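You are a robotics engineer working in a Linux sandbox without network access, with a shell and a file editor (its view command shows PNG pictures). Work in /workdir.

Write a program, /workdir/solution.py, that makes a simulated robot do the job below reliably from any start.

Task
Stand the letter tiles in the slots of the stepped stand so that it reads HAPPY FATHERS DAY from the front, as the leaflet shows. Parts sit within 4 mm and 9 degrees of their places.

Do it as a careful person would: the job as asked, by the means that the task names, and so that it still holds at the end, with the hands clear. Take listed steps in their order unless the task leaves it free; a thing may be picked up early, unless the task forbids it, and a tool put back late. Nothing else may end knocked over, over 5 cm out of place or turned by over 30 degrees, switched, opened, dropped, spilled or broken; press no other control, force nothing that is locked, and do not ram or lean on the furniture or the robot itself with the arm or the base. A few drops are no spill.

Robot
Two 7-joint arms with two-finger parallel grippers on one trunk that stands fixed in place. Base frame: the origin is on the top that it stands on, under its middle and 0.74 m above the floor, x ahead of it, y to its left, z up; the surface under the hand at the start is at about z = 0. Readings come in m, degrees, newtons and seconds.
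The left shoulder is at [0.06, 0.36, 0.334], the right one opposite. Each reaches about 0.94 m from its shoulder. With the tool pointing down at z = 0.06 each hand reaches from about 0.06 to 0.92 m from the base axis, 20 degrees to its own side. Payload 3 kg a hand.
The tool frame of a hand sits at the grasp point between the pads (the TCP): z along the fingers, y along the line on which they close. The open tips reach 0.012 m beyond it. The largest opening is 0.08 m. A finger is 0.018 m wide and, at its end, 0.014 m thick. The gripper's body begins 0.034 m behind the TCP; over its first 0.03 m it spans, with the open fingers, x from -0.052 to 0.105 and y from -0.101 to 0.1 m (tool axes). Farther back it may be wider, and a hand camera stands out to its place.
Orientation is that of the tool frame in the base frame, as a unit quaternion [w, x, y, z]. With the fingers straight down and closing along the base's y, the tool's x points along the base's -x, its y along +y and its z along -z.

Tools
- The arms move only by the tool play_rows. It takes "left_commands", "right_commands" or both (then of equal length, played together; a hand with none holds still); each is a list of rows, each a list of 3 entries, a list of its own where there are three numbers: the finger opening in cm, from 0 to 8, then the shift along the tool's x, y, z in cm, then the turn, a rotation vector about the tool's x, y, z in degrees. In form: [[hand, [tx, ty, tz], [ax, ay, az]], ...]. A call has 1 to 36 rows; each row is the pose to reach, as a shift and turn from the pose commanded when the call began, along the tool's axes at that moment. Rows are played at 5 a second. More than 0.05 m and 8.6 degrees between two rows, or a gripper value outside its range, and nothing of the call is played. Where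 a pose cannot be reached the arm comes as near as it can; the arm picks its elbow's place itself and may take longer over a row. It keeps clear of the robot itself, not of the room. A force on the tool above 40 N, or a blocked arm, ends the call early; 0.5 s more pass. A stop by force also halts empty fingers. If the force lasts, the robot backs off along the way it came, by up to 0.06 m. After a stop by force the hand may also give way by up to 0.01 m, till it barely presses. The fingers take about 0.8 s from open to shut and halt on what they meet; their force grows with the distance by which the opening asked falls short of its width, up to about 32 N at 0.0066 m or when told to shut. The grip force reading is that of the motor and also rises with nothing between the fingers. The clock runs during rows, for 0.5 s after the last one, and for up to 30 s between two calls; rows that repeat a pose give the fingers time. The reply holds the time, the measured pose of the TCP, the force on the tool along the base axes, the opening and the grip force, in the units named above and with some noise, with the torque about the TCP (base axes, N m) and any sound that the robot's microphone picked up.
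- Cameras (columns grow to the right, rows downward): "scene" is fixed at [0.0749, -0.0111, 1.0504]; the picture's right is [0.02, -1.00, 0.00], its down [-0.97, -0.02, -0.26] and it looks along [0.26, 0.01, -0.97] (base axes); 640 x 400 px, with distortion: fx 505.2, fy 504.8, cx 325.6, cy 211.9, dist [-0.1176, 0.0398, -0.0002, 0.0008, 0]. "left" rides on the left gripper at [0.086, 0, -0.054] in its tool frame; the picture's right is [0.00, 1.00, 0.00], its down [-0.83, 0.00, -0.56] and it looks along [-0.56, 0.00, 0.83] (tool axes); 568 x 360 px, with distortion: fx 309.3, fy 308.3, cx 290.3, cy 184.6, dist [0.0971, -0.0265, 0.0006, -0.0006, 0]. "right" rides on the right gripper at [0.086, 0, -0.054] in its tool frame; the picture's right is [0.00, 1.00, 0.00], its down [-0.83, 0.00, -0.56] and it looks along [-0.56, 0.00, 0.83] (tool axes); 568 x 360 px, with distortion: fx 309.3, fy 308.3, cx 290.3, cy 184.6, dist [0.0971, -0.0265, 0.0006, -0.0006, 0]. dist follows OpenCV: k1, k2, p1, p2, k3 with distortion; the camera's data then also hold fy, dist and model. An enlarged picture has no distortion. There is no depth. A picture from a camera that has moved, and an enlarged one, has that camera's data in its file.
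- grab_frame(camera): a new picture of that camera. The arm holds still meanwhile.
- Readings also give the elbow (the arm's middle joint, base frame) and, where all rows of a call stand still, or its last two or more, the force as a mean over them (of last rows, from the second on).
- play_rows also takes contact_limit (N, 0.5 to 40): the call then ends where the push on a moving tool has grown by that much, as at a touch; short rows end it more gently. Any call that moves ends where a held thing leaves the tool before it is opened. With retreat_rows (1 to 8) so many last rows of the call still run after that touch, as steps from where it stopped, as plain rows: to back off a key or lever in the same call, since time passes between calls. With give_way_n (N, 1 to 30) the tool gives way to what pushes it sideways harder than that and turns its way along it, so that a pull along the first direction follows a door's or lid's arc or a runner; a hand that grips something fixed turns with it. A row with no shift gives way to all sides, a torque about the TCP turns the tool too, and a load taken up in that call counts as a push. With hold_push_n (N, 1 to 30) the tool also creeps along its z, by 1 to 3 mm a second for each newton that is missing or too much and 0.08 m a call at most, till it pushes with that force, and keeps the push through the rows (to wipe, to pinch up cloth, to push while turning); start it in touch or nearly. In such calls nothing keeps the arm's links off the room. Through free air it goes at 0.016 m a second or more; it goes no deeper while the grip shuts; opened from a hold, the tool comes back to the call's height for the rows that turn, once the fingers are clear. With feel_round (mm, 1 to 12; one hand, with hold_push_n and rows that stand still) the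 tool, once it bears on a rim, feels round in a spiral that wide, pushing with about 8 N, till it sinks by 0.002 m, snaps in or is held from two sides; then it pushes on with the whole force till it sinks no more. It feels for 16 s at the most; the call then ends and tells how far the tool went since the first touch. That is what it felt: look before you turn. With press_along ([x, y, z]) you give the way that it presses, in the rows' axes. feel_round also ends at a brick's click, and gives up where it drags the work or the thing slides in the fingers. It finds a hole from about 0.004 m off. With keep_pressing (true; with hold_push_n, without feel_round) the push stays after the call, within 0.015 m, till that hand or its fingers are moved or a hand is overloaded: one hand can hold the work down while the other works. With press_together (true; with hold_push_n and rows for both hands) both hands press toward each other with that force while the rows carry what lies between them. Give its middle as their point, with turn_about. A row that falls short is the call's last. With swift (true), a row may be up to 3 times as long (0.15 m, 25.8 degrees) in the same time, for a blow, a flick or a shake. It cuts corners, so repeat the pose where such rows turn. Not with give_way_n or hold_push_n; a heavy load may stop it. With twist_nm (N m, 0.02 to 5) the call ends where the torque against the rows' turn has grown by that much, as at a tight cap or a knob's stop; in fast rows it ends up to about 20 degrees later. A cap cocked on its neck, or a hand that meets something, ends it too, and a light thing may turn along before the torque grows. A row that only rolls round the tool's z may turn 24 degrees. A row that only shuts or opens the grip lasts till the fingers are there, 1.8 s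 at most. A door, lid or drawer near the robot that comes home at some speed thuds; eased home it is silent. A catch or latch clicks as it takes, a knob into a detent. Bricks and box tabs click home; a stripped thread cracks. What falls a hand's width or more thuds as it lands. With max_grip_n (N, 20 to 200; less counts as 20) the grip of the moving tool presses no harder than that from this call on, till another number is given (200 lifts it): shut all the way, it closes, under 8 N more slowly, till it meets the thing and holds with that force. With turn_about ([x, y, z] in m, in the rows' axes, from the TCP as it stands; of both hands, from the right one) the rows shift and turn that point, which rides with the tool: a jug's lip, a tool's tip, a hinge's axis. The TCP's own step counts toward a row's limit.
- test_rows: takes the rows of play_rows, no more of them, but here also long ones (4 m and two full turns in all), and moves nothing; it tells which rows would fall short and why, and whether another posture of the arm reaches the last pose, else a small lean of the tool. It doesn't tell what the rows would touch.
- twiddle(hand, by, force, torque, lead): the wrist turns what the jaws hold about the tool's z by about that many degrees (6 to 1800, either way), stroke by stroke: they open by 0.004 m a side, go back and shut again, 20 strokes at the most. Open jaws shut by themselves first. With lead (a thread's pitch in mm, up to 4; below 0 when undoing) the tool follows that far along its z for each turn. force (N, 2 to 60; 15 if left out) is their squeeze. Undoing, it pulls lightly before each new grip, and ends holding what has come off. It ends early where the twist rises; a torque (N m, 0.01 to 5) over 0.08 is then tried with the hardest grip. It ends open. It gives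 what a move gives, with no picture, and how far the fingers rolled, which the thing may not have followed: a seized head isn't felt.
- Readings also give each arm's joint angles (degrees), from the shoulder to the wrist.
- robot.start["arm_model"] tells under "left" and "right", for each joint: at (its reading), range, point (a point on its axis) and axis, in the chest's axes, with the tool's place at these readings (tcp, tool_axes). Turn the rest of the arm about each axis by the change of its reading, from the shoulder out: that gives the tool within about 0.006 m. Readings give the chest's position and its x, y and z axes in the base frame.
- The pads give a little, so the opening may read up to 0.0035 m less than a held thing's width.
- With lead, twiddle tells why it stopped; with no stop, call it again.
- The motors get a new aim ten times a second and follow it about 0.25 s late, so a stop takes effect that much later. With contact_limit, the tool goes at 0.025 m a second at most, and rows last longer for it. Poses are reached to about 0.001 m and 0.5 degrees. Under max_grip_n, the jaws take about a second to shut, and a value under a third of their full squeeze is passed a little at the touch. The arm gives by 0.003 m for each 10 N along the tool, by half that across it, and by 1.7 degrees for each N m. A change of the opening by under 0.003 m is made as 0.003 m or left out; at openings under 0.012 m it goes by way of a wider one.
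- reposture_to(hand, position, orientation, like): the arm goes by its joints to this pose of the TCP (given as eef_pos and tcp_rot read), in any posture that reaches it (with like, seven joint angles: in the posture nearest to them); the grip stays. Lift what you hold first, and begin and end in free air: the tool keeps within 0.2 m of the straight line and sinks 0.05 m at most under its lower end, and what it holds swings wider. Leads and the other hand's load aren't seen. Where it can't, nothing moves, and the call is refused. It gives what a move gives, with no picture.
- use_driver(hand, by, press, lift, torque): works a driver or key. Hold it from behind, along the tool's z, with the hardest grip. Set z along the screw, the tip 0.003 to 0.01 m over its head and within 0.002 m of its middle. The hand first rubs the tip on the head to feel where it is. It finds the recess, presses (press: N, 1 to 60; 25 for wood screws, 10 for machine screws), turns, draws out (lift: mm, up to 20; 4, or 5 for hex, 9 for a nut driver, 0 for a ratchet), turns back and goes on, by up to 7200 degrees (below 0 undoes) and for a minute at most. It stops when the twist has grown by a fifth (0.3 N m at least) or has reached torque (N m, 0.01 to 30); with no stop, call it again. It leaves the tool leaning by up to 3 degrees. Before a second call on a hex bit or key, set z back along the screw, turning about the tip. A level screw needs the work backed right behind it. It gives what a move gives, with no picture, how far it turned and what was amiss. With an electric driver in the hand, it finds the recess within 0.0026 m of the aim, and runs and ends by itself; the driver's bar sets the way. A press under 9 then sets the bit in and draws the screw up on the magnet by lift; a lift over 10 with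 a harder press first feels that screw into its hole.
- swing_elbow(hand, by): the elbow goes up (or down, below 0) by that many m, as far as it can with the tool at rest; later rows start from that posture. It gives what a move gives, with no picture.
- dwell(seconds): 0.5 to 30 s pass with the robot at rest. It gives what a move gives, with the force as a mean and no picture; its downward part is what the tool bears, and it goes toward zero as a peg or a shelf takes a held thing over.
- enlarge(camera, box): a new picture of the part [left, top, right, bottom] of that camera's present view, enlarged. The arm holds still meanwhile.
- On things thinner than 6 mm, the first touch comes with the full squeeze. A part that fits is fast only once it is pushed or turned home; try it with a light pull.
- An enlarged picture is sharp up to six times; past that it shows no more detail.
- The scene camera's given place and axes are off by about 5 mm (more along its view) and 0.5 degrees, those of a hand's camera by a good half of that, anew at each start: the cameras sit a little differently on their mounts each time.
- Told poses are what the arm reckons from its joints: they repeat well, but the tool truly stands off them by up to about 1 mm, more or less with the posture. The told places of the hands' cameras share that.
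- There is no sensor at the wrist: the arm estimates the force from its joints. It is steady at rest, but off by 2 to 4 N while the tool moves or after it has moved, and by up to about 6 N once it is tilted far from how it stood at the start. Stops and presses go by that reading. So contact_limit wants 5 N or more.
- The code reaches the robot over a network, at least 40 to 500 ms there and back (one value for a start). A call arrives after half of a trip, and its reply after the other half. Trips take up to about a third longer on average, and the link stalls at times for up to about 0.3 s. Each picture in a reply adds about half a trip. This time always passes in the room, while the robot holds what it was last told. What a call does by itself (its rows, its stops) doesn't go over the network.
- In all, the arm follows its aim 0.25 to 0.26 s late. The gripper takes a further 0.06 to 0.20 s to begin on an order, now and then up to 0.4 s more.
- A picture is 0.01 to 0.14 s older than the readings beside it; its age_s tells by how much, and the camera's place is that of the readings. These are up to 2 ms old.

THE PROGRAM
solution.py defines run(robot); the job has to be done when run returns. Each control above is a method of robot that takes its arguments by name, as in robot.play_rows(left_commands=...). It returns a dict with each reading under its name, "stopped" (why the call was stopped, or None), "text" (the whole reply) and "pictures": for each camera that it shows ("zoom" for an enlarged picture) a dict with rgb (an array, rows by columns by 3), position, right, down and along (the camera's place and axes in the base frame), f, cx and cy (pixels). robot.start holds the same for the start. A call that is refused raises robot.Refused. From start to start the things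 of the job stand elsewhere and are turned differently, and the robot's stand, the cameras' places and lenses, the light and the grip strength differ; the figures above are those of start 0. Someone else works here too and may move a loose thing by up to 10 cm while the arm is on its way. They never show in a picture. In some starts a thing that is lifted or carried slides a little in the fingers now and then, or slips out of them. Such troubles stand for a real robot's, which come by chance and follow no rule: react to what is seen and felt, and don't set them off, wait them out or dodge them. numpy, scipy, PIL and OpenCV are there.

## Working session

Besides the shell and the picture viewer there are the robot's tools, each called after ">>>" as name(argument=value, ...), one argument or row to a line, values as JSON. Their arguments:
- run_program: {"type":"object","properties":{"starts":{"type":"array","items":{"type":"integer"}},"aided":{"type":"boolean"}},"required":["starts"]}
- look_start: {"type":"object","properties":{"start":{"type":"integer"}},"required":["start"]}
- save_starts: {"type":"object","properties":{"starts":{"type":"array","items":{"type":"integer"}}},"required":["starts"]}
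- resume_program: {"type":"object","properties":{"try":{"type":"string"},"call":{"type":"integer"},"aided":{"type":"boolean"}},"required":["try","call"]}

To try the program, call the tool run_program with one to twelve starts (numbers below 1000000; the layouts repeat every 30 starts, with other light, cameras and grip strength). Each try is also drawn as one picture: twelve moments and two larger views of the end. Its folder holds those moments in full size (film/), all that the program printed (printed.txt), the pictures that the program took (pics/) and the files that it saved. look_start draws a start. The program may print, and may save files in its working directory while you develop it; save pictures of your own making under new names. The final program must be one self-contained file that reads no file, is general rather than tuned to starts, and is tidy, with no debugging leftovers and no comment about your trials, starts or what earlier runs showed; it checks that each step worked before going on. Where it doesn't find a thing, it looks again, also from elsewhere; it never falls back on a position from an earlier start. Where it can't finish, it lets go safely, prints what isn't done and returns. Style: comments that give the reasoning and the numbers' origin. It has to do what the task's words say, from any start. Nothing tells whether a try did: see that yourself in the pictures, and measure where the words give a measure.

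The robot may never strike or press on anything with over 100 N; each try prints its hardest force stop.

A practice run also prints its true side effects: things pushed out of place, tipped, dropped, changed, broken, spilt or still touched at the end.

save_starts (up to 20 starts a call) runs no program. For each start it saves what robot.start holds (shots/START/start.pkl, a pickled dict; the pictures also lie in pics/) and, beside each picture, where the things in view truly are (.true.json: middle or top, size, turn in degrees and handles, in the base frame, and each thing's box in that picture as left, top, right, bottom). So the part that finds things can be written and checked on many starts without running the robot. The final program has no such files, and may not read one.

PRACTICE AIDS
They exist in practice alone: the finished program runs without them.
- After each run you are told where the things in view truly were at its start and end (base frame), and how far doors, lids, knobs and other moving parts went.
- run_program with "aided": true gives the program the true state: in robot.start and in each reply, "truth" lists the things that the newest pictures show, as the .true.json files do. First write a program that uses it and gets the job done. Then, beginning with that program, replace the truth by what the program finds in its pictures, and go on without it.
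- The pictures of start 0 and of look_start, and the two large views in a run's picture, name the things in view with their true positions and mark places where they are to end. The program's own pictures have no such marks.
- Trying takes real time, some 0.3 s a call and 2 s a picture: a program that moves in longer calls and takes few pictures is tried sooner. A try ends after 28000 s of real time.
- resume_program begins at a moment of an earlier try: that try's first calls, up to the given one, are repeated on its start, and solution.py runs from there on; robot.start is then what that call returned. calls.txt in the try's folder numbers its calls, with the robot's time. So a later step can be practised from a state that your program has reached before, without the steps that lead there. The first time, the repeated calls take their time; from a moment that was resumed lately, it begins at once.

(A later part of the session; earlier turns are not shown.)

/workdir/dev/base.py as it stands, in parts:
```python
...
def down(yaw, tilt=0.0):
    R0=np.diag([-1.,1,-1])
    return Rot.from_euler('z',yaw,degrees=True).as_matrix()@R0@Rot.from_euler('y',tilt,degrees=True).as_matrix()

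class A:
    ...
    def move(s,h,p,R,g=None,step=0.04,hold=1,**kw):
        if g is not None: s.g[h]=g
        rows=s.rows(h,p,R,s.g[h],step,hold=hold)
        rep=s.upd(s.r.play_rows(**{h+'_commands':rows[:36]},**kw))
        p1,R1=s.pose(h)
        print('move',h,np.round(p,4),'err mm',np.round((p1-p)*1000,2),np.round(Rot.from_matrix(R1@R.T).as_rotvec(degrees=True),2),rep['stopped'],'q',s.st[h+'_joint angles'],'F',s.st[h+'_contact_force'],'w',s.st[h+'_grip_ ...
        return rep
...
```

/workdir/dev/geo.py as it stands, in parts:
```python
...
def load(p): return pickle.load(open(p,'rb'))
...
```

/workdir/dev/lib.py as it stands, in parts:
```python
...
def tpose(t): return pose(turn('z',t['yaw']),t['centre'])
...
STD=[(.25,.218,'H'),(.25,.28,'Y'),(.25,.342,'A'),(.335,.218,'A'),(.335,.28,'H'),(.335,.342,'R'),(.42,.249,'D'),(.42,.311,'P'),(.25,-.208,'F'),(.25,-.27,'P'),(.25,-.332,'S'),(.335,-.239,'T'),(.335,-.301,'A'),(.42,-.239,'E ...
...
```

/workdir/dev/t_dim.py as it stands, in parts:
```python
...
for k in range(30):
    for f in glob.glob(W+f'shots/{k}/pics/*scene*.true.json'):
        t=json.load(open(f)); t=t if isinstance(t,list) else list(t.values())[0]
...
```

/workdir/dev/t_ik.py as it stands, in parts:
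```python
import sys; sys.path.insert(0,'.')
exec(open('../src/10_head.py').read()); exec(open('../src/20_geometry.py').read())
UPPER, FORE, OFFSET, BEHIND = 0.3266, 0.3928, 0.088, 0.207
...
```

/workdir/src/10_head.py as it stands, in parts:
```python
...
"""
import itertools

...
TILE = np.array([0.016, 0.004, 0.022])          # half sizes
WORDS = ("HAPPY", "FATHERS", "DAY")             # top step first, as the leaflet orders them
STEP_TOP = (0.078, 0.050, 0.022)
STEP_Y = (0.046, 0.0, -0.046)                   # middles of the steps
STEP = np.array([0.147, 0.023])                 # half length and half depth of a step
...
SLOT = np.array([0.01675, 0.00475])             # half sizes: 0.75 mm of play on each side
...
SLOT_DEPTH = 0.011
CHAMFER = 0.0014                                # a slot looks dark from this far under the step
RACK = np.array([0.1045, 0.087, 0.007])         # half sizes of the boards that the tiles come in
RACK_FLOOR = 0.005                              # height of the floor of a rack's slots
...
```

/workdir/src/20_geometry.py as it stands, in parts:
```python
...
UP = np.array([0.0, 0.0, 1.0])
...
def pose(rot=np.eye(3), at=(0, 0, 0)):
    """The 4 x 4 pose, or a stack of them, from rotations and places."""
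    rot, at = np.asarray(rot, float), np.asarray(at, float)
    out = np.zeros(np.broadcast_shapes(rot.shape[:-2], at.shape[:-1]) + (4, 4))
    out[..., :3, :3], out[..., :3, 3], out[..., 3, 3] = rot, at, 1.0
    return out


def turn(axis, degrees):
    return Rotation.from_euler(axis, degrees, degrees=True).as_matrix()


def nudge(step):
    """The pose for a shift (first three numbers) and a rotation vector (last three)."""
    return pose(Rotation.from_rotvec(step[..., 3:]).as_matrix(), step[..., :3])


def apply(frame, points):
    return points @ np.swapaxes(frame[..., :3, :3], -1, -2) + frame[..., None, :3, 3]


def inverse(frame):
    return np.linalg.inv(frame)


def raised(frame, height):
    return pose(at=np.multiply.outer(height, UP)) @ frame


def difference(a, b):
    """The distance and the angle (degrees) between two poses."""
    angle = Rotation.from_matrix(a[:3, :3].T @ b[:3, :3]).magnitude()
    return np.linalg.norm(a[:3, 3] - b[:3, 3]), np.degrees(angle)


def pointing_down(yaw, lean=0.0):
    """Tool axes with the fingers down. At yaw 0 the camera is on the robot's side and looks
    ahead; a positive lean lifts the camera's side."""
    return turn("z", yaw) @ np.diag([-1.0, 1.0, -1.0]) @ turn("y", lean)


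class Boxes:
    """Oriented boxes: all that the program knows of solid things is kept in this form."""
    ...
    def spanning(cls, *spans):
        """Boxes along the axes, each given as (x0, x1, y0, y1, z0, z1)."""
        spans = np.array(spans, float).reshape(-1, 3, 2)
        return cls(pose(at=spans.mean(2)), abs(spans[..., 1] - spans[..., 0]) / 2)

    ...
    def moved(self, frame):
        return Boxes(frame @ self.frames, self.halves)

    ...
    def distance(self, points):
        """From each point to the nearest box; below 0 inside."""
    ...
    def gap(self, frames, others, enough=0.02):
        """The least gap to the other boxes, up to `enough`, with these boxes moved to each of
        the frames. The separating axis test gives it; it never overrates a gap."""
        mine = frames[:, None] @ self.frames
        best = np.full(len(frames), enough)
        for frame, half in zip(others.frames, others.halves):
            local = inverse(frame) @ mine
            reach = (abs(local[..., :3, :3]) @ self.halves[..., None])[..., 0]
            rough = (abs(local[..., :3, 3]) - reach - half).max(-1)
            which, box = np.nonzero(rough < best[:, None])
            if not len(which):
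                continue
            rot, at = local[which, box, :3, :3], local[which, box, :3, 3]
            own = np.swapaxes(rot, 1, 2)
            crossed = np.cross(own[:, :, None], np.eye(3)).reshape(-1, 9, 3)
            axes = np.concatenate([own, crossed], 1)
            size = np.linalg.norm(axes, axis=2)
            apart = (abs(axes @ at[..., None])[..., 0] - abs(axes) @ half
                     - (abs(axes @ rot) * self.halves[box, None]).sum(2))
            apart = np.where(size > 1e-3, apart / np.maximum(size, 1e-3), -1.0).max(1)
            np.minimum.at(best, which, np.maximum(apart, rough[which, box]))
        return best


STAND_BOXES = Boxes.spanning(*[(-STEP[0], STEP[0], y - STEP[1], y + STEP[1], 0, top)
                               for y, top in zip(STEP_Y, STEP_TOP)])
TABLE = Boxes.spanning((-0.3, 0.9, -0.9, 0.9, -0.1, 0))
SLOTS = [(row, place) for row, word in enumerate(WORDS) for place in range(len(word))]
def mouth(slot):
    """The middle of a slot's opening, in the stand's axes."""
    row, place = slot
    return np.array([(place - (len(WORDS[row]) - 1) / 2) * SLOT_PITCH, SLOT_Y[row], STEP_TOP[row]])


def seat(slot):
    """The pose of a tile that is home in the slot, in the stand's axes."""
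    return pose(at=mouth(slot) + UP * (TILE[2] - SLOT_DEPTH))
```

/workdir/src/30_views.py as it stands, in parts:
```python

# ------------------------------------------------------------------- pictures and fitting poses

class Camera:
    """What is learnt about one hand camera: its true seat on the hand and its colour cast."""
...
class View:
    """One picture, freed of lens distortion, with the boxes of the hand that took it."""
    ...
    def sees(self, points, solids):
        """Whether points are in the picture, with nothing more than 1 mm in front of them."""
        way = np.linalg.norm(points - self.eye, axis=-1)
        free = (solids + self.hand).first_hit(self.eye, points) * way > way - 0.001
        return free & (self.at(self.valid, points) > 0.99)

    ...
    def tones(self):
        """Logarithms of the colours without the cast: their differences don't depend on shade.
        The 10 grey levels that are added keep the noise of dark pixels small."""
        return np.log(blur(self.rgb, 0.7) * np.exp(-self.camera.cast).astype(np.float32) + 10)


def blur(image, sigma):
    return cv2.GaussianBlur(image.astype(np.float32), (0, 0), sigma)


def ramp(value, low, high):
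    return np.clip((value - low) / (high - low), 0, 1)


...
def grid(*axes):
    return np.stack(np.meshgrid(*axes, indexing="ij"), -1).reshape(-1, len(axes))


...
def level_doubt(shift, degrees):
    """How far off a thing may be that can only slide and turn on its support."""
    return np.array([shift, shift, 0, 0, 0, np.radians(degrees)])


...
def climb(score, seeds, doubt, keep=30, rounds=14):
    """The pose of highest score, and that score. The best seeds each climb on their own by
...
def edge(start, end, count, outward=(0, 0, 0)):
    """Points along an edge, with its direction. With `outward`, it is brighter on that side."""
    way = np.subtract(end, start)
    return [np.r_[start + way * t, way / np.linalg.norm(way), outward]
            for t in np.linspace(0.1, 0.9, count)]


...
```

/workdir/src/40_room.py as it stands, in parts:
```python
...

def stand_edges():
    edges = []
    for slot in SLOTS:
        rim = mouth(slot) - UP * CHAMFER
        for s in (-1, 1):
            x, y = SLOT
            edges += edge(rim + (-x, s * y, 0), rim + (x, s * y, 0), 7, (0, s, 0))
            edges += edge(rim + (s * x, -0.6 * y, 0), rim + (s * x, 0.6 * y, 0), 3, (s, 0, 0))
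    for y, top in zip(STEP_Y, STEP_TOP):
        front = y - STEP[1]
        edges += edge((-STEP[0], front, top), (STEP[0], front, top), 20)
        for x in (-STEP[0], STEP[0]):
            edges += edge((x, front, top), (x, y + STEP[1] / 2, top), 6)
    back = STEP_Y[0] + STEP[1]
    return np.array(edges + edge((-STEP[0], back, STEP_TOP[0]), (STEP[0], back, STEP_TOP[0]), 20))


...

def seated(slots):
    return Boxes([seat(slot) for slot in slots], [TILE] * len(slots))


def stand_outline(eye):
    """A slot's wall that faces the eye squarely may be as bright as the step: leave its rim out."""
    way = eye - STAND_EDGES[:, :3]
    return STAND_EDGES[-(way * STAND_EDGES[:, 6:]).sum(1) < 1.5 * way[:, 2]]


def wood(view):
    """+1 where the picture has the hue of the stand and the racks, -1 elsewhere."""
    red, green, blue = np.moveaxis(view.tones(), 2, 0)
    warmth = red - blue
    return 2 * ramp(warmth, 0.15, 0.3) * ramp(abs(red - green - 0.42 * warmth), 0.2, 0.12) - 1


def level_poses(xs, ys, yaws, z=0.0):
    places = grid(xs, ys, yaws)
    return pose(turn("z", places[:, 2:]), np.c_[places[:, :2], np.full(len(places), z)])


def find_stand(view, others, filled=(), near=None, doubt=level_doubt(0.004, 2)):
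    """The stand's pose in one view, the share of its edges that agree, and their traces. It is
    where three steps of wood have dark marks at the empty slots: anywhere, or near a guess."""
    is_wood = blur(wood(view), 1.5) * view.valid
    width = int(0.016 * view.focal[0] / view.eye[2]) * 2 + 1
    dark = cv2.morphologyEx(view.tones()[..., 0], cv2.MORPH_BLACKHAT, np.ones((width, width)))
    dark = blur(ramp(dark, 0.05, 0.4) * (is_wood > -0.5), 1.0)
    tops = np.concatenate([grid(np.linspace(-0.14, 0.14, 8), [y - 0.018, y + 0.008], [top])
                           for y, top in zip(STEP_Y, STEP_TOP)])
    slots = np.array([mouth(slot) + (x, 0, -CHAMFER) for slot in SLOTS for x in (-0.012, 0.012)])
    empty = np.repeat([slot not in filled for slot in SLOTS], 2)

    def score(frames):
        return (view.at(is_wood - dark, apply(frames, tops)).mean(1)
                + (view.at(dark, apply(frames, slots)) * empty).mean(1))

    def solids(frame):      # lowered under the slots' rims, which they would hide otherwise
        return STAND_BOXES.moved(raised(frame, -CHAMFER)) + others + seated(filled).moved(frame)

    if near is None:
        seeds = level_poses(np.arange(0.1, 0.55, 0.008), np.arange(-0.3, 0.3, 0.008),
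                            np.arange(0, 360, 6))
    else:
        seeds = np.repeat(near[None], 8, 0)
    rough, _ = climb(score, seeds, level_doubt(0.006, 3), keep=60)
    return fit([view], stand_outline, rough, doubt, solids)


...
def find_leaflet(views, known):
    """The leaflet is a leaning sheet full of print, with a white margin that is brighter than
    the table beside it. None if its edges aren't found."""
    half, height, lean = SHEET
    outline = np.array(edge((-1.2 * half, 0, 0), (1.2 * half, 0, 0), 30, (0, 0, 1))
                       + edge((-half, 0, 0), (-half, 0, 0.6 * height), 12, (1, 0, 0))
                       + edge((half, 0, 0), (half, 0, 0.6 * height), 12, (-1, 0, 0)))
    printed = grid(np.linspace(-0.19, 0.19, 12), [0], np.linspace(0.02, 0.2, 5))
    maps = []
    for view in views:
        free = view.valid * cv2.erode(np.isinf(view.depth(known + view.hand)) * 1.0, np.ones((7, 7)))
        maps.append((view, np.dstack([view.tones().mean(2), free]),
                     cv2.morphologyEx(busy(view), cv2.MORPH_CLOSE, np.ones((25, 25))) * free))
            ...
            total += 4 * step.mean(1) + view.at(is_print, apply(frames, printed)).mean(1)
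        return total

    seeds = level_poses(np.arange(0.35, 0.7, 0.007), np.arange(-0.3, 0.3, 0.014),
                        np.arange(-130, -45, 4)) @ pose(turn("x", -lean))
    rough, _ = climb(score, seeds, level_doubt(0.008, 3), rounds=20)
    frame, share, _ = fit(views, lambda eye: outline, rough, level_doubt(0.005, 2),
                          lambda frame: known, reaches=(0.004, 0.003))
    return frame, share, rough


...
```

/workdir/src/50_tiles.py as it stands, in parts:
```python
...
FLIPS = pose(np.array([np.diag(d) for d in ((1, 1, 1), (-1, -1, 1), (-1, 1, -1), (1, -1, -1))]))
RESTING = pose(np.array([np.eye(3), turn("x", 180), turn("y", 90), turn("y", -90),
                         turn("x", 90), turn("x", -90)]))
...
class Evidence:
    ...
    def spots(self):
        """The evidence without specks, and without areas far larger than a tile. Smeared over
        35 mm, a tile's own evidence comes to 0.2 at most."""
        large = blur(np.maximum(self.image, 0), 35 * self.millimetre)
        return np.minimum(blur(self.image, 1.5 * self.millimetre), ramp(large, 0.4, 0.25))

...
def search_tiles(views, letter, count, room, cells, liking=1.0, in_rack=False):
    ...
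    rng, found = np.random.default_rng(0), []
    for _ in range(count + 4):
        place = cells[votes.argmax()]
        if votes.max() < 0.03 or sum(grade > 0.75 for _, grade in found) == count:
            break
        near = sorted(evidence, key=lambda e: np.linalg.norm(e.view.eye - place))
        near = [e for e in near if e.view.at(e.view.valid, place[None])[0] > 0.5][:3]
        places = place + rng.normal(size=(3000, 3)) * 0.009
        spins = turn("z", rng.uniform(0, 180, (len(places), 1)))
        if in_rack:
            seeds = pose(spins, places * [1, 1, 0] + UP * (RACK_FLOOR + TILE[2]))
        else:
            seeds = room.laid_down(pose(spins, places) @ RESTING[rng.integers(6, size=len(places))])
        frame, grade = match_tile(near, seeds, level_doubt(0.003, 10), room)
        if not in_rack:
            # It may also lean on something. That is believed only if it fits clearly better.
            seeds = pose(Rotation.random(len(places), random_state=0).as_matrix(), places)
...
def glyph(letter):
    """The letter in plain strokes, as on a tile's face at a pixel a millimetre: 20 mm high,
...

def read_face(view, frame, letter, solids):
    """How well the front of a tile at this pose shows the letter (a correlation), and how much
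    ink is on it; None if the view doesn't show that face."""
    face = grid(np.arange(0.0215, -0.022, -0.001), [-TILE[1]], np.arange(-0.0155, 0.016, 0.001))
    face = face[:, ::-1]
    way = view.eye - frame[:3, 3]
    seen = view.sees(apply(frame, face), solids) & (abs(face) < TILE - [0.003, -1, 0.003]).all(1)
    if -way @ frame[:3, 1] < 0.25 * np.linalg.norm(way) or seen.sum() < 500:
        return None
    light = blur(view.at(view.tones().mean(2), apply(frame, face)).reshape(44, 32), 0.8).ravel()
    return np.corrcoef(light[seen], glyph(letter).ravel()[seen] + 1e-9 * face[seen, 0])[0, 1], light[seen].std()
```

```bash
cd /workdir && python3 - <<'E'
p='src/20_geometry.py'; s=open(p).read()
a=s.index('        mine = frames[:, None] @ self.frames'); b=s.index('            own = np.swapaxes(rot, 1, 2)')
s=s[:a]+'''        middles, radii = apply(frames, self.frames[:, :3, 3]), np.linalg.norm(self.halves, axis=1)
        best = np.full(len(frames), enough)
        for frame, half in zip(others.frames, others.halves):
            which, box = np.nonzero(Boxes(frame, half).distance(middles) - radii < best[:, None])
            local = inverse(frame) @ frames[which] @ self.frames[box]
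            rot, at = local[:, :3, :3], local[:, :3, 3]
            rough = (abs(at) - (abs(rot) * self.halves[box, None]).sum(2) - half).max(1)
            close = rough < best[which]
            which, box, rot, at, rough = (a[close] for a in (which, box, rot, at, rough))
'''+s[b:]
s=s.replace("np.maximum(apart, rough[which, box])","np.maximum(apart, rough)")
s=s.replace("""def turn(axis, degrees):
    return Rotation.from_euler(axis, degrees, degrees=True).as_matrix()
""",'''def turn(axis, degrees):
    """The rotation about "x", "y" or "z" by an angle, or a stack of them."""
    way = np.eye(3)["xyz".index(axis)]
    return Rotation.from_rotvec(np.multiply.outer(np.radians(degrees), way)).as_matrix()
''')
s=s.replace('''def apply(frame, points):''','''def step_of(frame):
    """The reverse of nudge."""
    return np.r_[frame[:3, 3], Rotation.from_matrix(frame[:3, :3]).as_rotvec()]


def apply(frame, points):''')
open(p,'w').write(s)
p='src/40_room.py'; s=open(p).read()
s=s.replace('turn("z", places[:, 2:])','turn("z", places[:, 2])')
a=s.index('def stand_edges'); b=s.index('def wood(view)')
s=s[:a]+'''def seated(slots):
    return Boxes([seat(slot) for slot in slots], [TILE] * len(slots))


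def stand_edges(empty):
    """The rims of the empty slots and the edges of the steps."""
    edges, (x, y) = [], SLOT
    for slot, s in itertools.product(empty, (-1, 1)):
        rim = mouth(slot) - UP * CHAMFER
        edges += edge(rim + (-x, s * y, 0), rim + (x, s * y, 0), 7, (0, s, 0))
        edges += edge(rim + (s * x, -0.6 * y, 0), rim + (s * x, 0.6 * y, 0), 3, (s, 0, 0))
    for y, top in zip(STEP_Y, STEP_TOP):
        front = y - STEP[1]
        edges += edge((-STEP[0], front, top), (STEP[0], front, top), 20)
        for x in (-STEP[0], STEP[0]):
            edges += edge((x, front, top), (x, y + STEP[1] / 2, top), 6)
    back = STEP_Y[0] + STEP[1]
    return np.array(edges + edge((-STEP[0], back, STEP_TOP[0]), (STEP[0], back, STEP_TOP[0]), 20))


def fit_stand(view, guess, doubt, others, filled):
    """The stand's pose near a guess, the share of its edges that agree, and their traces."""
    edges = stand_edges([slot for slot in SLOTS if slot not in filled])

    def outline(eye):       # a slot's wall that squarely faces the eye may be as bright as the step
        way = eye - edges[:, :3]
        return edges[-(way * edges[:, 6:]).sum(1) < 1.5 * way[:, 2]]

    def solids(frame):      # lowered under the slots' rims, which they would hide otherwise
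        return STAND_BOXES.moved(raised(frame, -CHAMFER)) + seated(filled).moved(frame) + others

    return fit([view], outline, guess, doubt, solids)


'''+s[b:]
a=s.index('def find_stand'); b=s.index('    is_wood = blur(wood(view), 1.5) * view.valid')
s=s[:a]+'''def find_stand(view, filled, near=None):
    """The stand is where three steps of wood have dark marks at the empty slots: anywhere
    before the robot, or within a centimetre or so of a guess. Good to a few millimetres."""
'''+s[b:]
a=s.index('    def solids(frame):      # lowered',s.index('def find_stand')); b=s.index('    if near is None:')
s=s[:a]+s[b:]
s=s.replace('''    rough, _ = climb(score, seeds, level_doubt(0.006, 3), keep=60)
    return fit([view], stand_outline, rough, doubt, solids)
''','''    return climb(score, seeds, level_doubt(0.006, 3), keep=60)[0]
''')
s=s.replace('''    return frame, share, rough
''','''    sheet = Boxes.spanning((-half, half, 0, 0.004, 0, height))
    return sheet.moved(frame) if share > 0.4 else None
''')
s=s.replace("edge((-1.2 * half, 0, 0), (1.2 * half, 0, 0), 30,","edge((-1.2 * half, 0, 0), (1.2 * half, 0, 0), 30,")
open(p,'w').write(s)
p='src/50_tiles.py'; s=open(p).read()
s=s.replace('rng.uniform(0, 180, (len(places), 1))','rng.uniform(0, 180, len(places))')
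a=s.index('def read_face')
s=s[:a]+'''def read_face(view, frame, letter, solids):
    """How well the front of a tile at this pose shows the letter, as a correlation: 0.65 or more
    for the right one, 0.4 at most for one that is upside down. None if the view misses the face."""
    face = grid(np.arange(0.0215, -0.022, -0.001), [-TILE[1]], np.arange(-0.0155, 0.016, 0.001))
    face = face[:, ::-1]
    way = view.eye - frame[:3, 3]
    seen = view.sees(apply(frame, face), solids) & (abs(face) < TILE - [0.003, -1, 0.003]).all(1)
    ink = glyph(letter).ravel()
    if -way @ frame[:3, 1] < 0.25 * np.linalg.norm(way) or ink[seen].sum() / ink.sum() < 0.8:
        return None
    light = view.at(view.tones().mean(2), apply(frame, face))
    # A letter makes the logarithm of the brightness vary by 0.15 or more; shading makes far less.
    return np.corrcoef(light[seen], ink[seen])[0, 1] * ramp(light[seen].std(), 0.05, 0.1)
'''
open(p,'w').write(s)
E
cat > src/55_scene.py <<'E'

# ------------------------------------------------------------------------------- what is known


class Tile:
    def __init__(self, letter, frame):
        self.letter = letter
        self.frame = frame          # where it was last seen or held
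        self.resting = True         # whether it is known to rest there now
        self.read = False           # whether its letter has told which way round it is
        self.handled = False
        self.slot = None            # set once it is seen to be home

    def orient(self, views, solids):
        """Of the four ways round that look alike in outline, take the one that the letter
        shows. If the supposed front is blank, the letter must be on the other face."""
        marks = np.array([[read_face(view, self.frame @ flip, self.letter, solids)
                           for view in views] for flip in FLIPS], float)
        marks = np.where(np.isnan(marks), -np.inf, marks).max(1)
        if marks.max() > 0.5:
            self.frame, self.read = self.frame @ FLIPS[marks.argmax()], True
        elif not self.read and -np.inf < marks[0] and marks[[0, 2]].max() < 0.25:
            self.frame = self.frame @ FLIPS[1]

    def put(self, frame):
        """Note a pose from its outline, taking it to have turned as little as may be."""
        self.frame = min(frame @ FLIPS, key=lambda other: difference(other, self.frame)[1])


class Room:
    """The things on the table."""

    def __init__(self):
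        self.stand, self.racks, self.leaflet = None, Boxes(), Boxes()
        self.tiles, self.spots = [], np.zeros((0, 3))
        # Until the table has been seen, all of it is taken to be as high as the leaflet.
        self.unseen = Boxes.spanning((0.3, 0.9, -0.9, 0.9, 0, 0.27))

    def filled(self):
        return [tile.slot for tile in self.tiles if tile.slot]

    def woodwork(self):
        return self.racks + (Boxes() if self.stand is None else STAND_BOXES.moved(self.stand))

    def tile_boxes(self, letter=None):
        frames = [tile.frame for tile in self.tiles if tile.resting and letter in (None, tile.letter)]
        return Boxes(frames, [TILE] * len(frames))

    def solids(self):
        return self.woodwork() + self.leaflet + self.tile_boxes()

    def obstacles(self):
        return self.solids() + self.unseen + TABLE + ROBOT

    @contextlib.contextmanager
    def without(self, tile):
        """For a while, a tile is not in its own way."""
        resting, tile.resting = tile.resting, False
        try:
            yield
        finally:
            tile.resting = resting

    def laid_down(self, frames):
        """Level poses, each brought to rest on what is under its middle. Of those that stand
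        on end over woodwork, every other one is taken to be in a slot."""
        frames, wood = frames.copy(), self.woodwork()
        floor, depth = np.zeros(len(frames)), np.zeros(len(frames))
        for frame, half in zip(wood.frames, wood.halves):
            over = Boxes(frame, half).distance(frames[:, :3, 3] * [1, 1, 0]) < 0.001
            floor[over] = 2 * half[2]
            depth[over] = min(SLOT_DEPTH, 2 * half[2] - RACK_FLOOR)
        sunk = (abs(frames[:, 2, 2]) > 0.9) & (np.arange(len(frames)) % 2 == 0)
        frames[:, 2, 3] = floor - sunk * depth + abs(frames[:, 2, :3]) @ TILE
        return frames
E
cat > src/60_arm.py <<'E'

# ------------------------------------------------------------------------------------- the arms

SIDES = ("left", "right")
SHOULDER = np.array([0.06, 0.36, 0.334])        # the left one
UPPER_ARM, FOREARM = 0.3266, 0.3928             # these four lengths follow from the arm model
WRIST_OFFSET, WRIST_BEHIND = 0.088, 0.207
CAMERA_AT, CAMERA_SLANT = np.array([0.086, 0.0, -0.054]), 34.0
TRAVEL = 0.125                                  # 14 mm over the tiles of the top step
HIGH = 0.40                                     # clear over the leaflets
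PALM = Boxes.spanning(
    (-0.025, 0.025, -0.101, 0.101, -0.055, -0.033), (-0.032, 0.032, -0.103, 0.103, -0.105, -0.055),
    (-0.052, -0.028, -0.018, 0.018, -0.081, -0.044), (0.025, 0.085, -0.015, 0.015, -0.092, -0.062),
    (-0.05, 0.05, -0.05, 0.05, -0.16, -0.1), (-0.065, 0.065, -0.065, 0.065, -0.27, -0.16),
) + Boxes(pose(turn("y", -CAMERA_SLANT), (0.093, 0, -0.065)), (0.013, 0.014, 0.013))
# The robot keeps its hands this far from the feet of its arms (octagons here) and from its mast.
ROBOT = Boxes([pose(turn("z", angle), (SHOULDER[0], side * SHOULDER[1], 0.08))
               for angle in (0, 45, 90, 135) for side in (-1, 1)],
              [(0.115, 0.0476, 0.08)] * 8) + Boxes.spanning((-0.1, 0.06, -0.06, 0.06, 0, 1.0))


class Mishap(Exception):
    """A step didn't work. The message tells what was seen or felt."""


def fingers(narrow, wide):
    """The space that the fingers take while they move between two openings."""
    parts = ((0.009, 0.014, -0.006, 0.012), (0.0095, 0.02, -0.015, -0.006),
             (0.011, 0.027, -0.034, -0.015))        # half width, thickness, from z, to z
    return Boxes.spanning(*[(-x, x, side * narrow / 2, side * (wide / 2 + thick), z0, z1)
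                            for x, thick, z0, z1 in parts for side in (-1, 1)])


def shoulder(side):
    return SHOULDER * [1, 1 if side == "left" else -1, 1]


def posture(side, tools):
    """Joints 4 to 7 (degrees) for tool poses, with the elbow up, as the arm likes to hold it.
    Each angle of joint 7 gives the wrist a place and so the forearm a direction; the right
    one is that at which the forearm is square to the axis of joint 6."""
    angles = np.arange(-225, 135, 4.0)
    x, y, z, at = np.moveaxis(tools[:, None, :3].astype(np.float32), 3, 0)
    cos, sin = (f(np.radians(angles))[:, None].astype(np.float32) for f in (np.cos, np.sin))
    offset = -cos * x - np.sign(shoulder(side)[1]) * sin * y
    wrist = at - WRIST_BEHIND * z - WRIST_OFFSET * offset - shoulder(side)
    far, flat = np.linalg.norm(wrist, axis=2), np.linalg.norm(wrist[..., :2], axis=2)
    out = wrist * [1, 1, 0] / flat[..., None]

    def corner(a, b, opposite):
        return np.arccos(np.clip((a * a + b * b - opposite * opposite) / (2 * a * b), -1, 1))

    # The elbow's crank sets the forearm's axis 12.1 degrees off the line from elbow to wrist,
    # and makes joint 4 read 26.7 degrees when the arm is stretched.
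    slope = np.arctan2(wrist[..., 2], flat) - corner(FOREARM, far, UPPER_ARM) - np.radians(12.1)
    forearm = out * np.cos(slope)[..., None] + UP * np.sin(slope)[..., None]
    axis = np.cross(offset, z)
    skew = (forearm * axis).sum(2)
    joints = np.degrees([np.radians(206.7) - corner(UPPER_ARM, FOREARM, far),
                         np.arccos(np.clip((axis * np.cross(UP, out)).sum(2), -1, 1)),
                         np.arctan2((forearm * offset).sum(2), (forearm * z).sum(2)),
                         np.radians(angles) + 0 * far])
    best = np.where(skew * np.roll(skew, -1, 1) <= 0, joints[1], np.inf).argmin(1)
    return joints[:, np.arange(len(tools)), best]


def strain(side, tools):
    """0 for poses that the arm reaches with ease, more near its limits, inf beyond them. Past
    about 160 degrees at joint 4 the arm comes close to itself and swings its elbow aside."""
    parts = [posture(side, tools[i:i + 2000]) for i in range(0, len(tools), 2000)]
    q4, q5, q6, q7 = np.concatenate(parts, 1) if parts else np.zeros((4, 0))
    within = (45 < q4) & (q4 < 166) & (q5 < 100) & (-22 < q6) & (q6 < 165) & (-198 < q7) & (q7 < 108)
    return np.where(within, ramp(q4, 152, 166) + 0.3 * ramp(q4, 70, 45) + 0.5 * ramp(q5, 50, 100)
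                    + 0.3 * ramp(q6, 5, -22) + 0.3 * ramp(abs(q7 + 45), 135, 153), np.inf)


def line(start, goal, step=0.045, degrees=7.5):
    """Poses along the straight way, the start left out."""
    far, angle = difference(start, goal)
    count = int(max(far / step, angle / degrees)) + 1
    share = np.arange(1, count + 1)[:, None] / count
    return start @ nudge(share * step_of(inverse(start) @ goal))


def sweep(side, start, goal, step=0.045, degrees=7.5):
    """Like line, but the hand spins the way round that keeps joint 7 within its range. The
    orientation is split into a yaw and a lean, and each goes evenly from end to end."""
    ends = []
    for tool, q7 in zip((start, goal), posture(side, np.array([start, goal]))[3]):
        axis = np.cross(-UP, tool[:3, 2])
        lean = axis / np.sinc(np.arccos(np.clip(-tool[2, 2], -1, 1)) / np.pi)
        ahead = -Rotation.from_rotvec(-lean).apply(tool[:3, 0])
        out = tool[:3, 3] - shoulder(side)
        near = np.arctan2(out[1], out[0]) + np.sign(shoulder(side)[1]) * np.radians(q7)
        yaw = near + (np.arctan2(ahead[1], ahead[0]) - near + np.pi) % (2 * np.pi) - np.pi
        ends.append(np.r_[tool[:3, 3], lean, yaw])
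    change = ends[1] - ends[0]
    count = int(max(np.linalg.norm(change[:3]) / step,
                    np.degrees(np.linalg.norm(change[3:6]) + abs(change[6])) / degrees)) + 1
    way = ends[0] + np.arange(1, count + 1)[:, None] / count * change
    return nudge(way[:, :6]) @ pose(pointing_down(np.degrees(way[:, 6])))


class Arm:
    def __init__(self, robot, side):
        self.robot, self.side, self.camera = robot, side, Camera()
        self.note(robot.start)
        self.aim, self.opening = self.tool, 0.08    # what was last commanded
        self.grip = None                            # the width of the tile that is held
        self.load = Boxes()                         # that tile, in the tool's axes
        self.parked = False

    def note(self, reply):
        w, x, y, z = reply[f"{self.side}_tcp_rot"]
        self.tool = pose(Rotation.from_quat([x, y, z, w]).as_matrix(), reply[f"{self.side}_eef_pos"])
        self.width = reply[f"{self.side}_grip_width"]

    def photo(self):
        reply = self.robot.grab_frame(camera=self.side)
        self.note(reply)
        # A millimetre wider than they are, as the camera's place is only that well known.
        shape = fingers(self.width - 0.001, self.width + 0.002).moved(self.tool)
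        return View(reply["pictures"][self.side], self.camera, shape)

    def rows(self, path):
        steps = [step_of(inverse(self.aim) @ tool) for tool in path]
        return {f"{self.side}_commands": [
            [100 * self.opening, (100 * s[:3]).tolist(), np.degrees(s[3:]).tolist()] for s in steps]}

    def reaches(self, path):
        return "fall short" not in self.robot.test_rows(**self.rows(path[:36]))["text"]

    def holds(self):
        """The pads give by up to 3.5 mm."""
        return self.grip is not None and -0.0045 < self.width - self.grip < 0.0015

    def play(self, path, **options):
        """Follow the poses; False if a touch ended that early."""
        for first in range(0, len(path), 20):       # so that a call turns by less than 180 degrees
            part = path[first:first + 20]
            reply = self.robot.play_rows(**self.rows(part), **options)
            self.note(reply)
            far, angle = difference(self.tool, part[-1])
            arrived = not reply["stopped"] and far < 0.003 and angle < 2
            # Rows count from the commanded pose, which isn't told. Each arrival scatters by
            # 0.3 mm about it, so half of a miss is put down to a wrong idea of that pose.
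            self.aim = (part[-1] @ nudge(step_of(inverse(part[-1]) @ self.tool) / 2)
                        if arrived else self.tool)
            if self.grip and ("left the tool" in (reply["stopped"] or "") or not self.holds()):
                self.grip = None
                raise Mishap("the tile left the fingers")
            if not arrived:
                return False
        return True

    def feel(self, *goals, limit=7):
        """Go straight to the poses, slowly and ready to stop at a touch. The force reading is
        off by up to 4 N in motion, so the limit can't be much lower."""
        path = [line(a, b, 0.01, 3) for a, b in zip((self.aim,) + goals, goals)]
        return self.play(np.concatenate(path), contact_limit=limit)

    def set_fingers(self, opening):
        self.opening = opening
        self.play(np.array([self.aim] * 2))

    def shape(self):
        return PALM + fingers(self.width, max(self.width, self.opening)) + self.load

    def lifted(self, tool, shape, extra=0.0):
        """The pose straight above, at which the lowest point is at the height for travel."""
        return raised(tool, max(0, TRAVEL + extra - shape.moved(tool).corners()[:, 2].min()))

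    def way(self, start, goal, obstacles, shape):
        """Ways up, across and down that keep clear of the obstacles, as their four corners.
        Nothing on the table overhangs, so the space above a clear pose is clear."""
        for extra in (0, 0.03, 0.08, 0.16, HIGH - TRAVEL):
            up, over = (self.lifted(tool, shape, extra) for tool in (start, goal))
            if shape.gap(sweep(self.side, up, over, 0.02), obstacles).min() > 0.008:
                yield start, up, over, goal

    def path(self, corners, *pace):
        start, up, over, goal = corners
        legs = (line(start, up, *pace), sweep(self.side, up, over, *pace), line(over, goal, *pace))
        ends = zip(corners, corners[1:])
        return np.concatenate([leg for leg, (a, b) in zip(legs, ends) if not np.allclose(a, b)]
                              or [goal[None]])

    def route(self, start, goal, obstacles, shape, before=()):
        """The first way that the robot agrees to go (after the poses `before`), or None."""
        for corners in self.way(start, goal, obstacles, shape):
            if self.reaches(list(before) + list(self.path(corners, 0.15, 45))):
                return corners
        return None

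    def go(self, goal, obstacles):
        """Travel to a pose in free air; False, with nothing moved, if there is no way."""
        corners = self.route(self.aim, goal, obstacles, self.shape())
        if corners is None:
            return False
        self.parked = False
        if not self.play(self.path(corners)):
            raise Mishap("the arm stopped on its way")
        return True
E
cat > src/70_plan.py <<'E'

# ------------------------------------------------------------------------ choosing grips and moves

PLAY = 0.010            # the fingers open this much wider than the tile, to take it and to let go
# How far above its seat a tile may be let go. Between two neighbours there is no room for the
# fingers, so the tile is held by its top 7.5 mm, set 2.5 mm into the slot and left to sink home.
LET_GO = np.array([0.001, 0.003, 0.005, 0.0065, 0.0075, 0.0085, 0.009])


def all_grips():
    """Tool poses in the tile's axes, with the widths gripped and costs: little contact costs
    more, and so does a grip in which the camera can't see the tile's letter."""
    pad = grid(np.linspace(-0.0085, 0.0085, 18), [0], np.linspace(-0.0055, 0.0115, 18))
    tips = np.array([[-0.009, 0, 0.012], [0.009, 0, 0.012]])
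    grips = []
    for closing, entry, across in itertools.permutations(range(3)):
        # A tile that lies flat leaves the fingertips 1.2 mm over the table.
        depths = (0.0068,) if entry == 1 else (0.0075, 0.014)
        shifts = (0,) if across == 1 else np.array([-1, 0, 1]) * (TILE[across] - 0.008)
        for side, hand, lean, depth, shift in itertools.product(
                (-1, 1), (-1, 1), (0, -10, 10, -20, 20, -30, 30, -45, 45, -60, 60), depths, shifts):
            y, z = np.eye(3)[closing] * hand, -np.eye(3)[entry] * side
            rot = np.c_[np.cross(y, z), y, z] @ turn("y", lean)
            at = z * (depth - TILE[entry] - (tips @ rot.T @ z).max())
            points = pad @ rot.T + at
            sunk = points[abs(points[:, entry]) < TILE[entry]]
            slide = np.eye(3)[across] * (shift - sunk[:, across].mean())
            area = (abs(sunk + slide) < TILE)[:, [entry, across]].all(1).sum()      # square mm
            blind = -(rot @ CAMERA_AT + at)[1] < 0.03
            grips.append((pose(rot, at + slide), 2 * TILE[closing],
                          25 / area + 0.2 * blind + 0.4 * (closing == 1)))
    return [np.array(column) for column in zip(*grips)]


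GRIPS, GRIP_WIDTHS, GRIP_COSTS = all_grips()


def hand_costs(tools, widths, obstacles, least=0.0005):
    """For each tool pose, and the left and the right arm, what speaks against opening and
    closing the fingers there; inf where the hand has no room or the arm can't reach."""
    lean = np.degrees(np.arccos(np.clip(-tools[:, 2, 2], -1, 1)))
    gap = np.full(len(tools), -1.0)
    for width in np.unique(widths):
        some = np.nonzero((widths == width) & (lean < 62))[0]
        shape = PALM + fingers(width, width + PLAY)
        some = some[shape.gap(tools[some], TABLE, least) >= least]
        gap[some] = shape.gap(tools[some], obstacles, 0.006)
    costs, fits = np.full((len(tools), 2), np.inf), gap >= least
    costs[fits] = np.stack([strain(side, tools[fits]) for side in SIDES], 1)
    return costs + (0.5 * (lean / 45) ** 2 + 0.3 * ramp(gap, 0.006, 0.001)
                    + 2 * ramp(gap, 0.0008, -0.001))[:, None]


class Planner:
    """Ranks the moves that bring a tile to a slot. A move takes the tile with one grip and puts
    it into the slot or on the table; each costs 1 and what speaks against its two ends."""

    def __init__(self, room, slot):
        self.obstacles, self.spots = room.obstacles(), room.spots
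        self.seat = room.stand @ seat(slot)
        self.into_slot = self.slot_costs(GRIPS, GRIP_WIDTHS)[0]

    def slot_costs(self, grips, widths, least=0.0005):
        """The cost of ending in the slot for each grip and arm, and where to let go."""
        tools = (raised(self.seat, LET_GO)[:, None] @ grips).reshape(-1, 4, 4)
        costs = hand_costs(tools, np.tile(widths, len(LET_GO)), self.obstacles, least)
        costs = costs.reshape(len(LET_GO), -1, 2) + 0.6 * ramp(LET_GO, 0, 0.009)[:, None, None] ** 2
        return costs.min(0), LET_GO[costs.argmin(0)]

    def table_costs(self, places, grips, widths):
        tools = (places[:, None] @ grips).reshape(-1, 4, 4)
        costs = hand_costs(tools, np.tile(widths, len(places)), self.obstacles)
        return costs.reshape(len(places), len(grips), 2)

    @functools.cached_property
    def table(self):
        """Ways to rest a tile on the roomiest spots of the table, and the cost from each of them
        to the slot. That is worked back from the slot, for up to four more moves."""
        free = Boxes(*[a[self.obstacles.frames[:, 2, 3] > 0]
                       for a in (self.obstacles.frames, self.obstacles.halves)]).distance(self.spots)
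        merit = np.where(free > 0.03, np.minimum(free, 0.1) + 0.3 * np.minimum(self.spots[:, 0], 0.3), 0)
        places = [np.zeros((0, 4, 4))]
        while len(places) <= 8 and merit.max(initial=0) > 0:
            spot = self.spots[merit.argmax()]
            merit[np.linalg.norm(self.spots - spot, axis=1) < 0.07] = 0
            places.append((level_poses(spot[:1], spot[1:2], np.arange(0, 360, 30))[:, None]
                           @ RESTING).reshape(-1, 4, 4))
        places = np.concatenate(places)
        places[:, 2, 3] = abs(places[:, 2, :3]) @ TILE
        there = self.table_costs(places, GRIPS, GRIP_WIDTHS)
        holding, onward = self.into_slot, np.full(len(places), np.inf)
        for _ in range(4):
            # The higher a tile stands, the sooner it topples.
            onward = 1 + 10 * places[:, 2, 3] + (there + holding + GRIP_COSTS[:, None]).min((1, 2))
            by_table = (there + onward[:, None, None]).min(0, initial=np.inf)
            holding = np.minimum(self.into_slot, by_table)
        return places, there, onward

    def taking(self, frame):
        """The cost of taking a tile at that pose with each grip and arm. The open fingers come
        down straight, so they have to miss the tile on that way."""
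        costs = hand_costs(frame @ GRIPS, GRIP_WIDTHS, self.obstacles) + GRIP_COSTS[:, None]
        for width, height in itertools.product(np.unique(GRIP_WIDTHS), (0.01, 0.02, 0.035)):
            some = np.nonzero((GRIP_WIDTHS == width) & np.isfinite(costs).any(1))[0]
            shape = PALM + fingers(width + PLAY, width + PLAY)
            costs[some[shape.gap(raised(frame @ GRIPS[some], height), Boxes(frame, TILE)) < 0.001]] = np.inf
        return 1 + costs

    def moves(self, frame, by_table):
        """(cost, arm, grip's number, pose to put the tile in, whether that is the slot)."""
        taking = self.taking(frame)
        found = [(cost, side, grip, self.seat, True)
                 for (grip, side), cost in np.ndenumerate(taking + self.into_slot) if cost < np.inf]
        if by_table:
            places, there, onward = self.table
            costs = taking + there + onward[:, None, None]
            for place, grip, side in zip(*np.unravel_index(np.argsort(costs, None)[:300], costs.shape)):
                if costs[place, grip, side] < np.inf:
                    found.append((costs[place, grip, side], side, grip, places[place], False))
        return sorted(found, key=lambda move: move[0])

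    def table_places(self, side, grip, width):
        """The best places on the table for a tile that is held already."""
        places, _, onward = self.table
        costs = self.table_costs(places, grip[None], np.array([width]))[:, 0, side]
        order = np.argsort(costs + np.minimum(onward, 20))
        return places[order[np.isfinite(costs[order])]]
E
sed -i 's/^import itertools/import contextlib\nimport functools\nimport itertools/' src/10_head.py
cat > dev/t_plan.py <<'E'
from lib import *
print(len(GRIPS))
def truth_room(k):
    f=glob.glob(W+f'shots/{k}/pics/*scene*.true.json')[0]; t=json.load(open(f)); tr=[v for v in t.values() if isinstance(v,list) and v and isinstance(v[0],dict)][0]
    room=Room(); st=[x for x in tr if 'stand' in x['name']][0]; room.stand=tpose(st); room.stand[2,3]=0
    P=np.array([x['centre'][:2] for x in tr if 'tile' in x['name']])
    sh=min([(0,0),(0,.05),(0,-.05),(0,-.1),(-.05,.05),(-.05,0),(0,.1),(-.05,-.05)],key=lambda s:np.linalg.norm(P[:,None]-s-np.array([q[:2] for q in STD]),axis=2).min(1).sum())
    room.tiles=[Tile(c,pose(turn('z',-90),(x+sh[0],y+sh[1],.027))) for x,y,c in STD]
    room.racks=Boxes([pose(at=(.335+sh[0],y+sh[1],.007)) for y in(.28,-.27)],[RACK]*2)
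    room.leaflet=Boxes.spanning((-.21,.21,0,.004,0,.297)).moved(pose(turn('z',-90)@turn('x',-28),(max(.5+sh[0],STAND_BOXES.moved(room.stand).corners()[:,0].max()+.02),sh[1],0)))
    room.unseen=Boxes(); sp=grid(np.arange(.16,.5,.02),np.arange(-.4,.4,.02),[0.]); room.spots=sp
    return room
ORDER=[(r,p) for r,w in enumerate(WORDS) for p in list(range(0,len(w),2))+list(range(1,len(w),2))]
def desc(g):
    G=GRIPS[g]; return 'xyz'[abs(G[:3,1]).argmax()]+'%d'%np.degrees(np.arccos(-G[2,2]))+('f' if (G[:3,:3]@CAMERA_AT)[1]<-.02 else 'b')
if __name__=='__main__':
  for k in map(int,sys.argv[1:]):
    room=truth_room(k); t0=time.time(); out=''
    for slot in ORDER:
        c=WORDS[slot[0]][slot[1]]; opts=[]
        for t in room.tiles:
            if t.letter==c and not t.slot:
                with room.without(t): pl=Planner(room,slot); m=pl.moves(t.frame,False)
                opts.append((m[0][0] if m else 99,t,m,pl))
        d=[o for o in opts if o[0]<3.5]; o=max(d,key=lambda o:o[0]) if d else min(opts,key=lambda o:o[0])
        t=o[1]; m=o[2] if d else o[3].moves(t.frame,True)
        out+=f' {c}:'+(f'{m[0][0]:.1f}{"lr"[m[0][1]]}{desc(m[0][2])}{"" if m[0][4] else "*"}' if m else 'NONE')
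        t.frame=room.stand@seat(slot); t.slot=slot
    print(k,out,'t%.0f'%(time.time()-t0))
E
cd dev && python3 t_plan.py 0 1 2 7 11 12 22 23 24
```

```text
968
0  H:1.6rx9f P:1.4lx9f Y:1.5rx0b A:2.6rx0b P:2.2ly9b F:1.3lx9f T:1.6lx0f E:1.3lx0f S:1.6lx0b A:2.3ry9b H:2.3rx0f R:2.3rx0f D:1.2rx0f Y:1.2lx0f A:2.3lx0f t3
1  H:1.3rx0f P:1.6lx9b Y:1.5rx20f A:2.8rx9b P:1.7ry0b F:2.2ly9b T:1.6lx0b E:1.4rx9f S:1.4lx0b A:2.2ry9b H:1.9ry9b R:1.8ry0b D:1.6rx20f Y:1.5rx9f A:2.5lx0b t3
2  H:1.8rx20f P:1.6lx9b Y:1.5lx20f A:2.5rx0b P:1.9ry9b F:1.4lx9f T:1.3lx0f E:1.2lx0f S:1.6lx9b A:2.9ly9b H:2.1ry0b R:2.0ry9b D:1.3rx9f Y:1.6rx9b A:2.3lx0f t3
7  H:1.4rx9f P:1.5lx20f Y:3.0lx45f A:2.6rx9b P:2.0ly20b F:1.5lx0f T:1.3lx0f E:1.3lx0f S:1.5lx9b A:1.8ry0b H:1.9ry9b R:2.8ry0b D:1.3rx9f Y:1.4lx9f A:2.4lx9f t3
11  H:2.1rx30f P:2.9ly9b Y:1.7lx9b A:2.5ly20b P:1.8ry9b F:2.3ly9b T:1.5lx9f E:1.5lx9b S:2.3lx20b A:1.9ry9b H:1.8ry0b R:1.8ry9b D:1.4rx9f Y:3.5rx29b* A:6.4lx59b* t17
12  H:1.5rx0b P:1.5lx20f Y:1.5rx0b A:2.5rx0b P:2.0ly20b F:1.2lx0f T:1.3lx0f E:1.5lx9f S:2.3lx20b A:1.8ry0b H:1.8ry0b R:1.8ry0b D:1.3lx9f Y:1.8rx20f A:2.6lx9f t3
22  H:2.5rx9b P:2.0lx9f Y:1.6lx20f A:2.1ry9b P:2.1ry9b F:1.2lx0f T:1.5lx0f E:1.4lx0f S:3.1lx20b A:2.2ly9b H:2.2ry9b R:2.2ry0b D:1.2rx0f Y:3.6rx29b* A:6.2lx59b* t16
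23  H:1.7rx20b P:1.5rx0f Y:2.0rx29b A:2.0ly20b P:2.2ly9b F:3.3ry29b T:2.1lx20f E:1.5lx9f S:1.9lx20b A:1.8ry0b H:1.8ry0b R:2.6ry0b D:1.2rx0f Y:1.7lx20f A:6.6lx59b* t9
24  H:1.4rx9f P:1.5lx20f Y:1.5rx0b A:2.6rx0b P:1.7ly0b F:1.6lx20f T:1.4lx9f E:1.5lx0f S:1.4lx0b A:1.9ly9b H:1.8ry0b R:1.9ry9b D:1.2rx0f Y:1.2lx0f A:2.4rx9f t3
```

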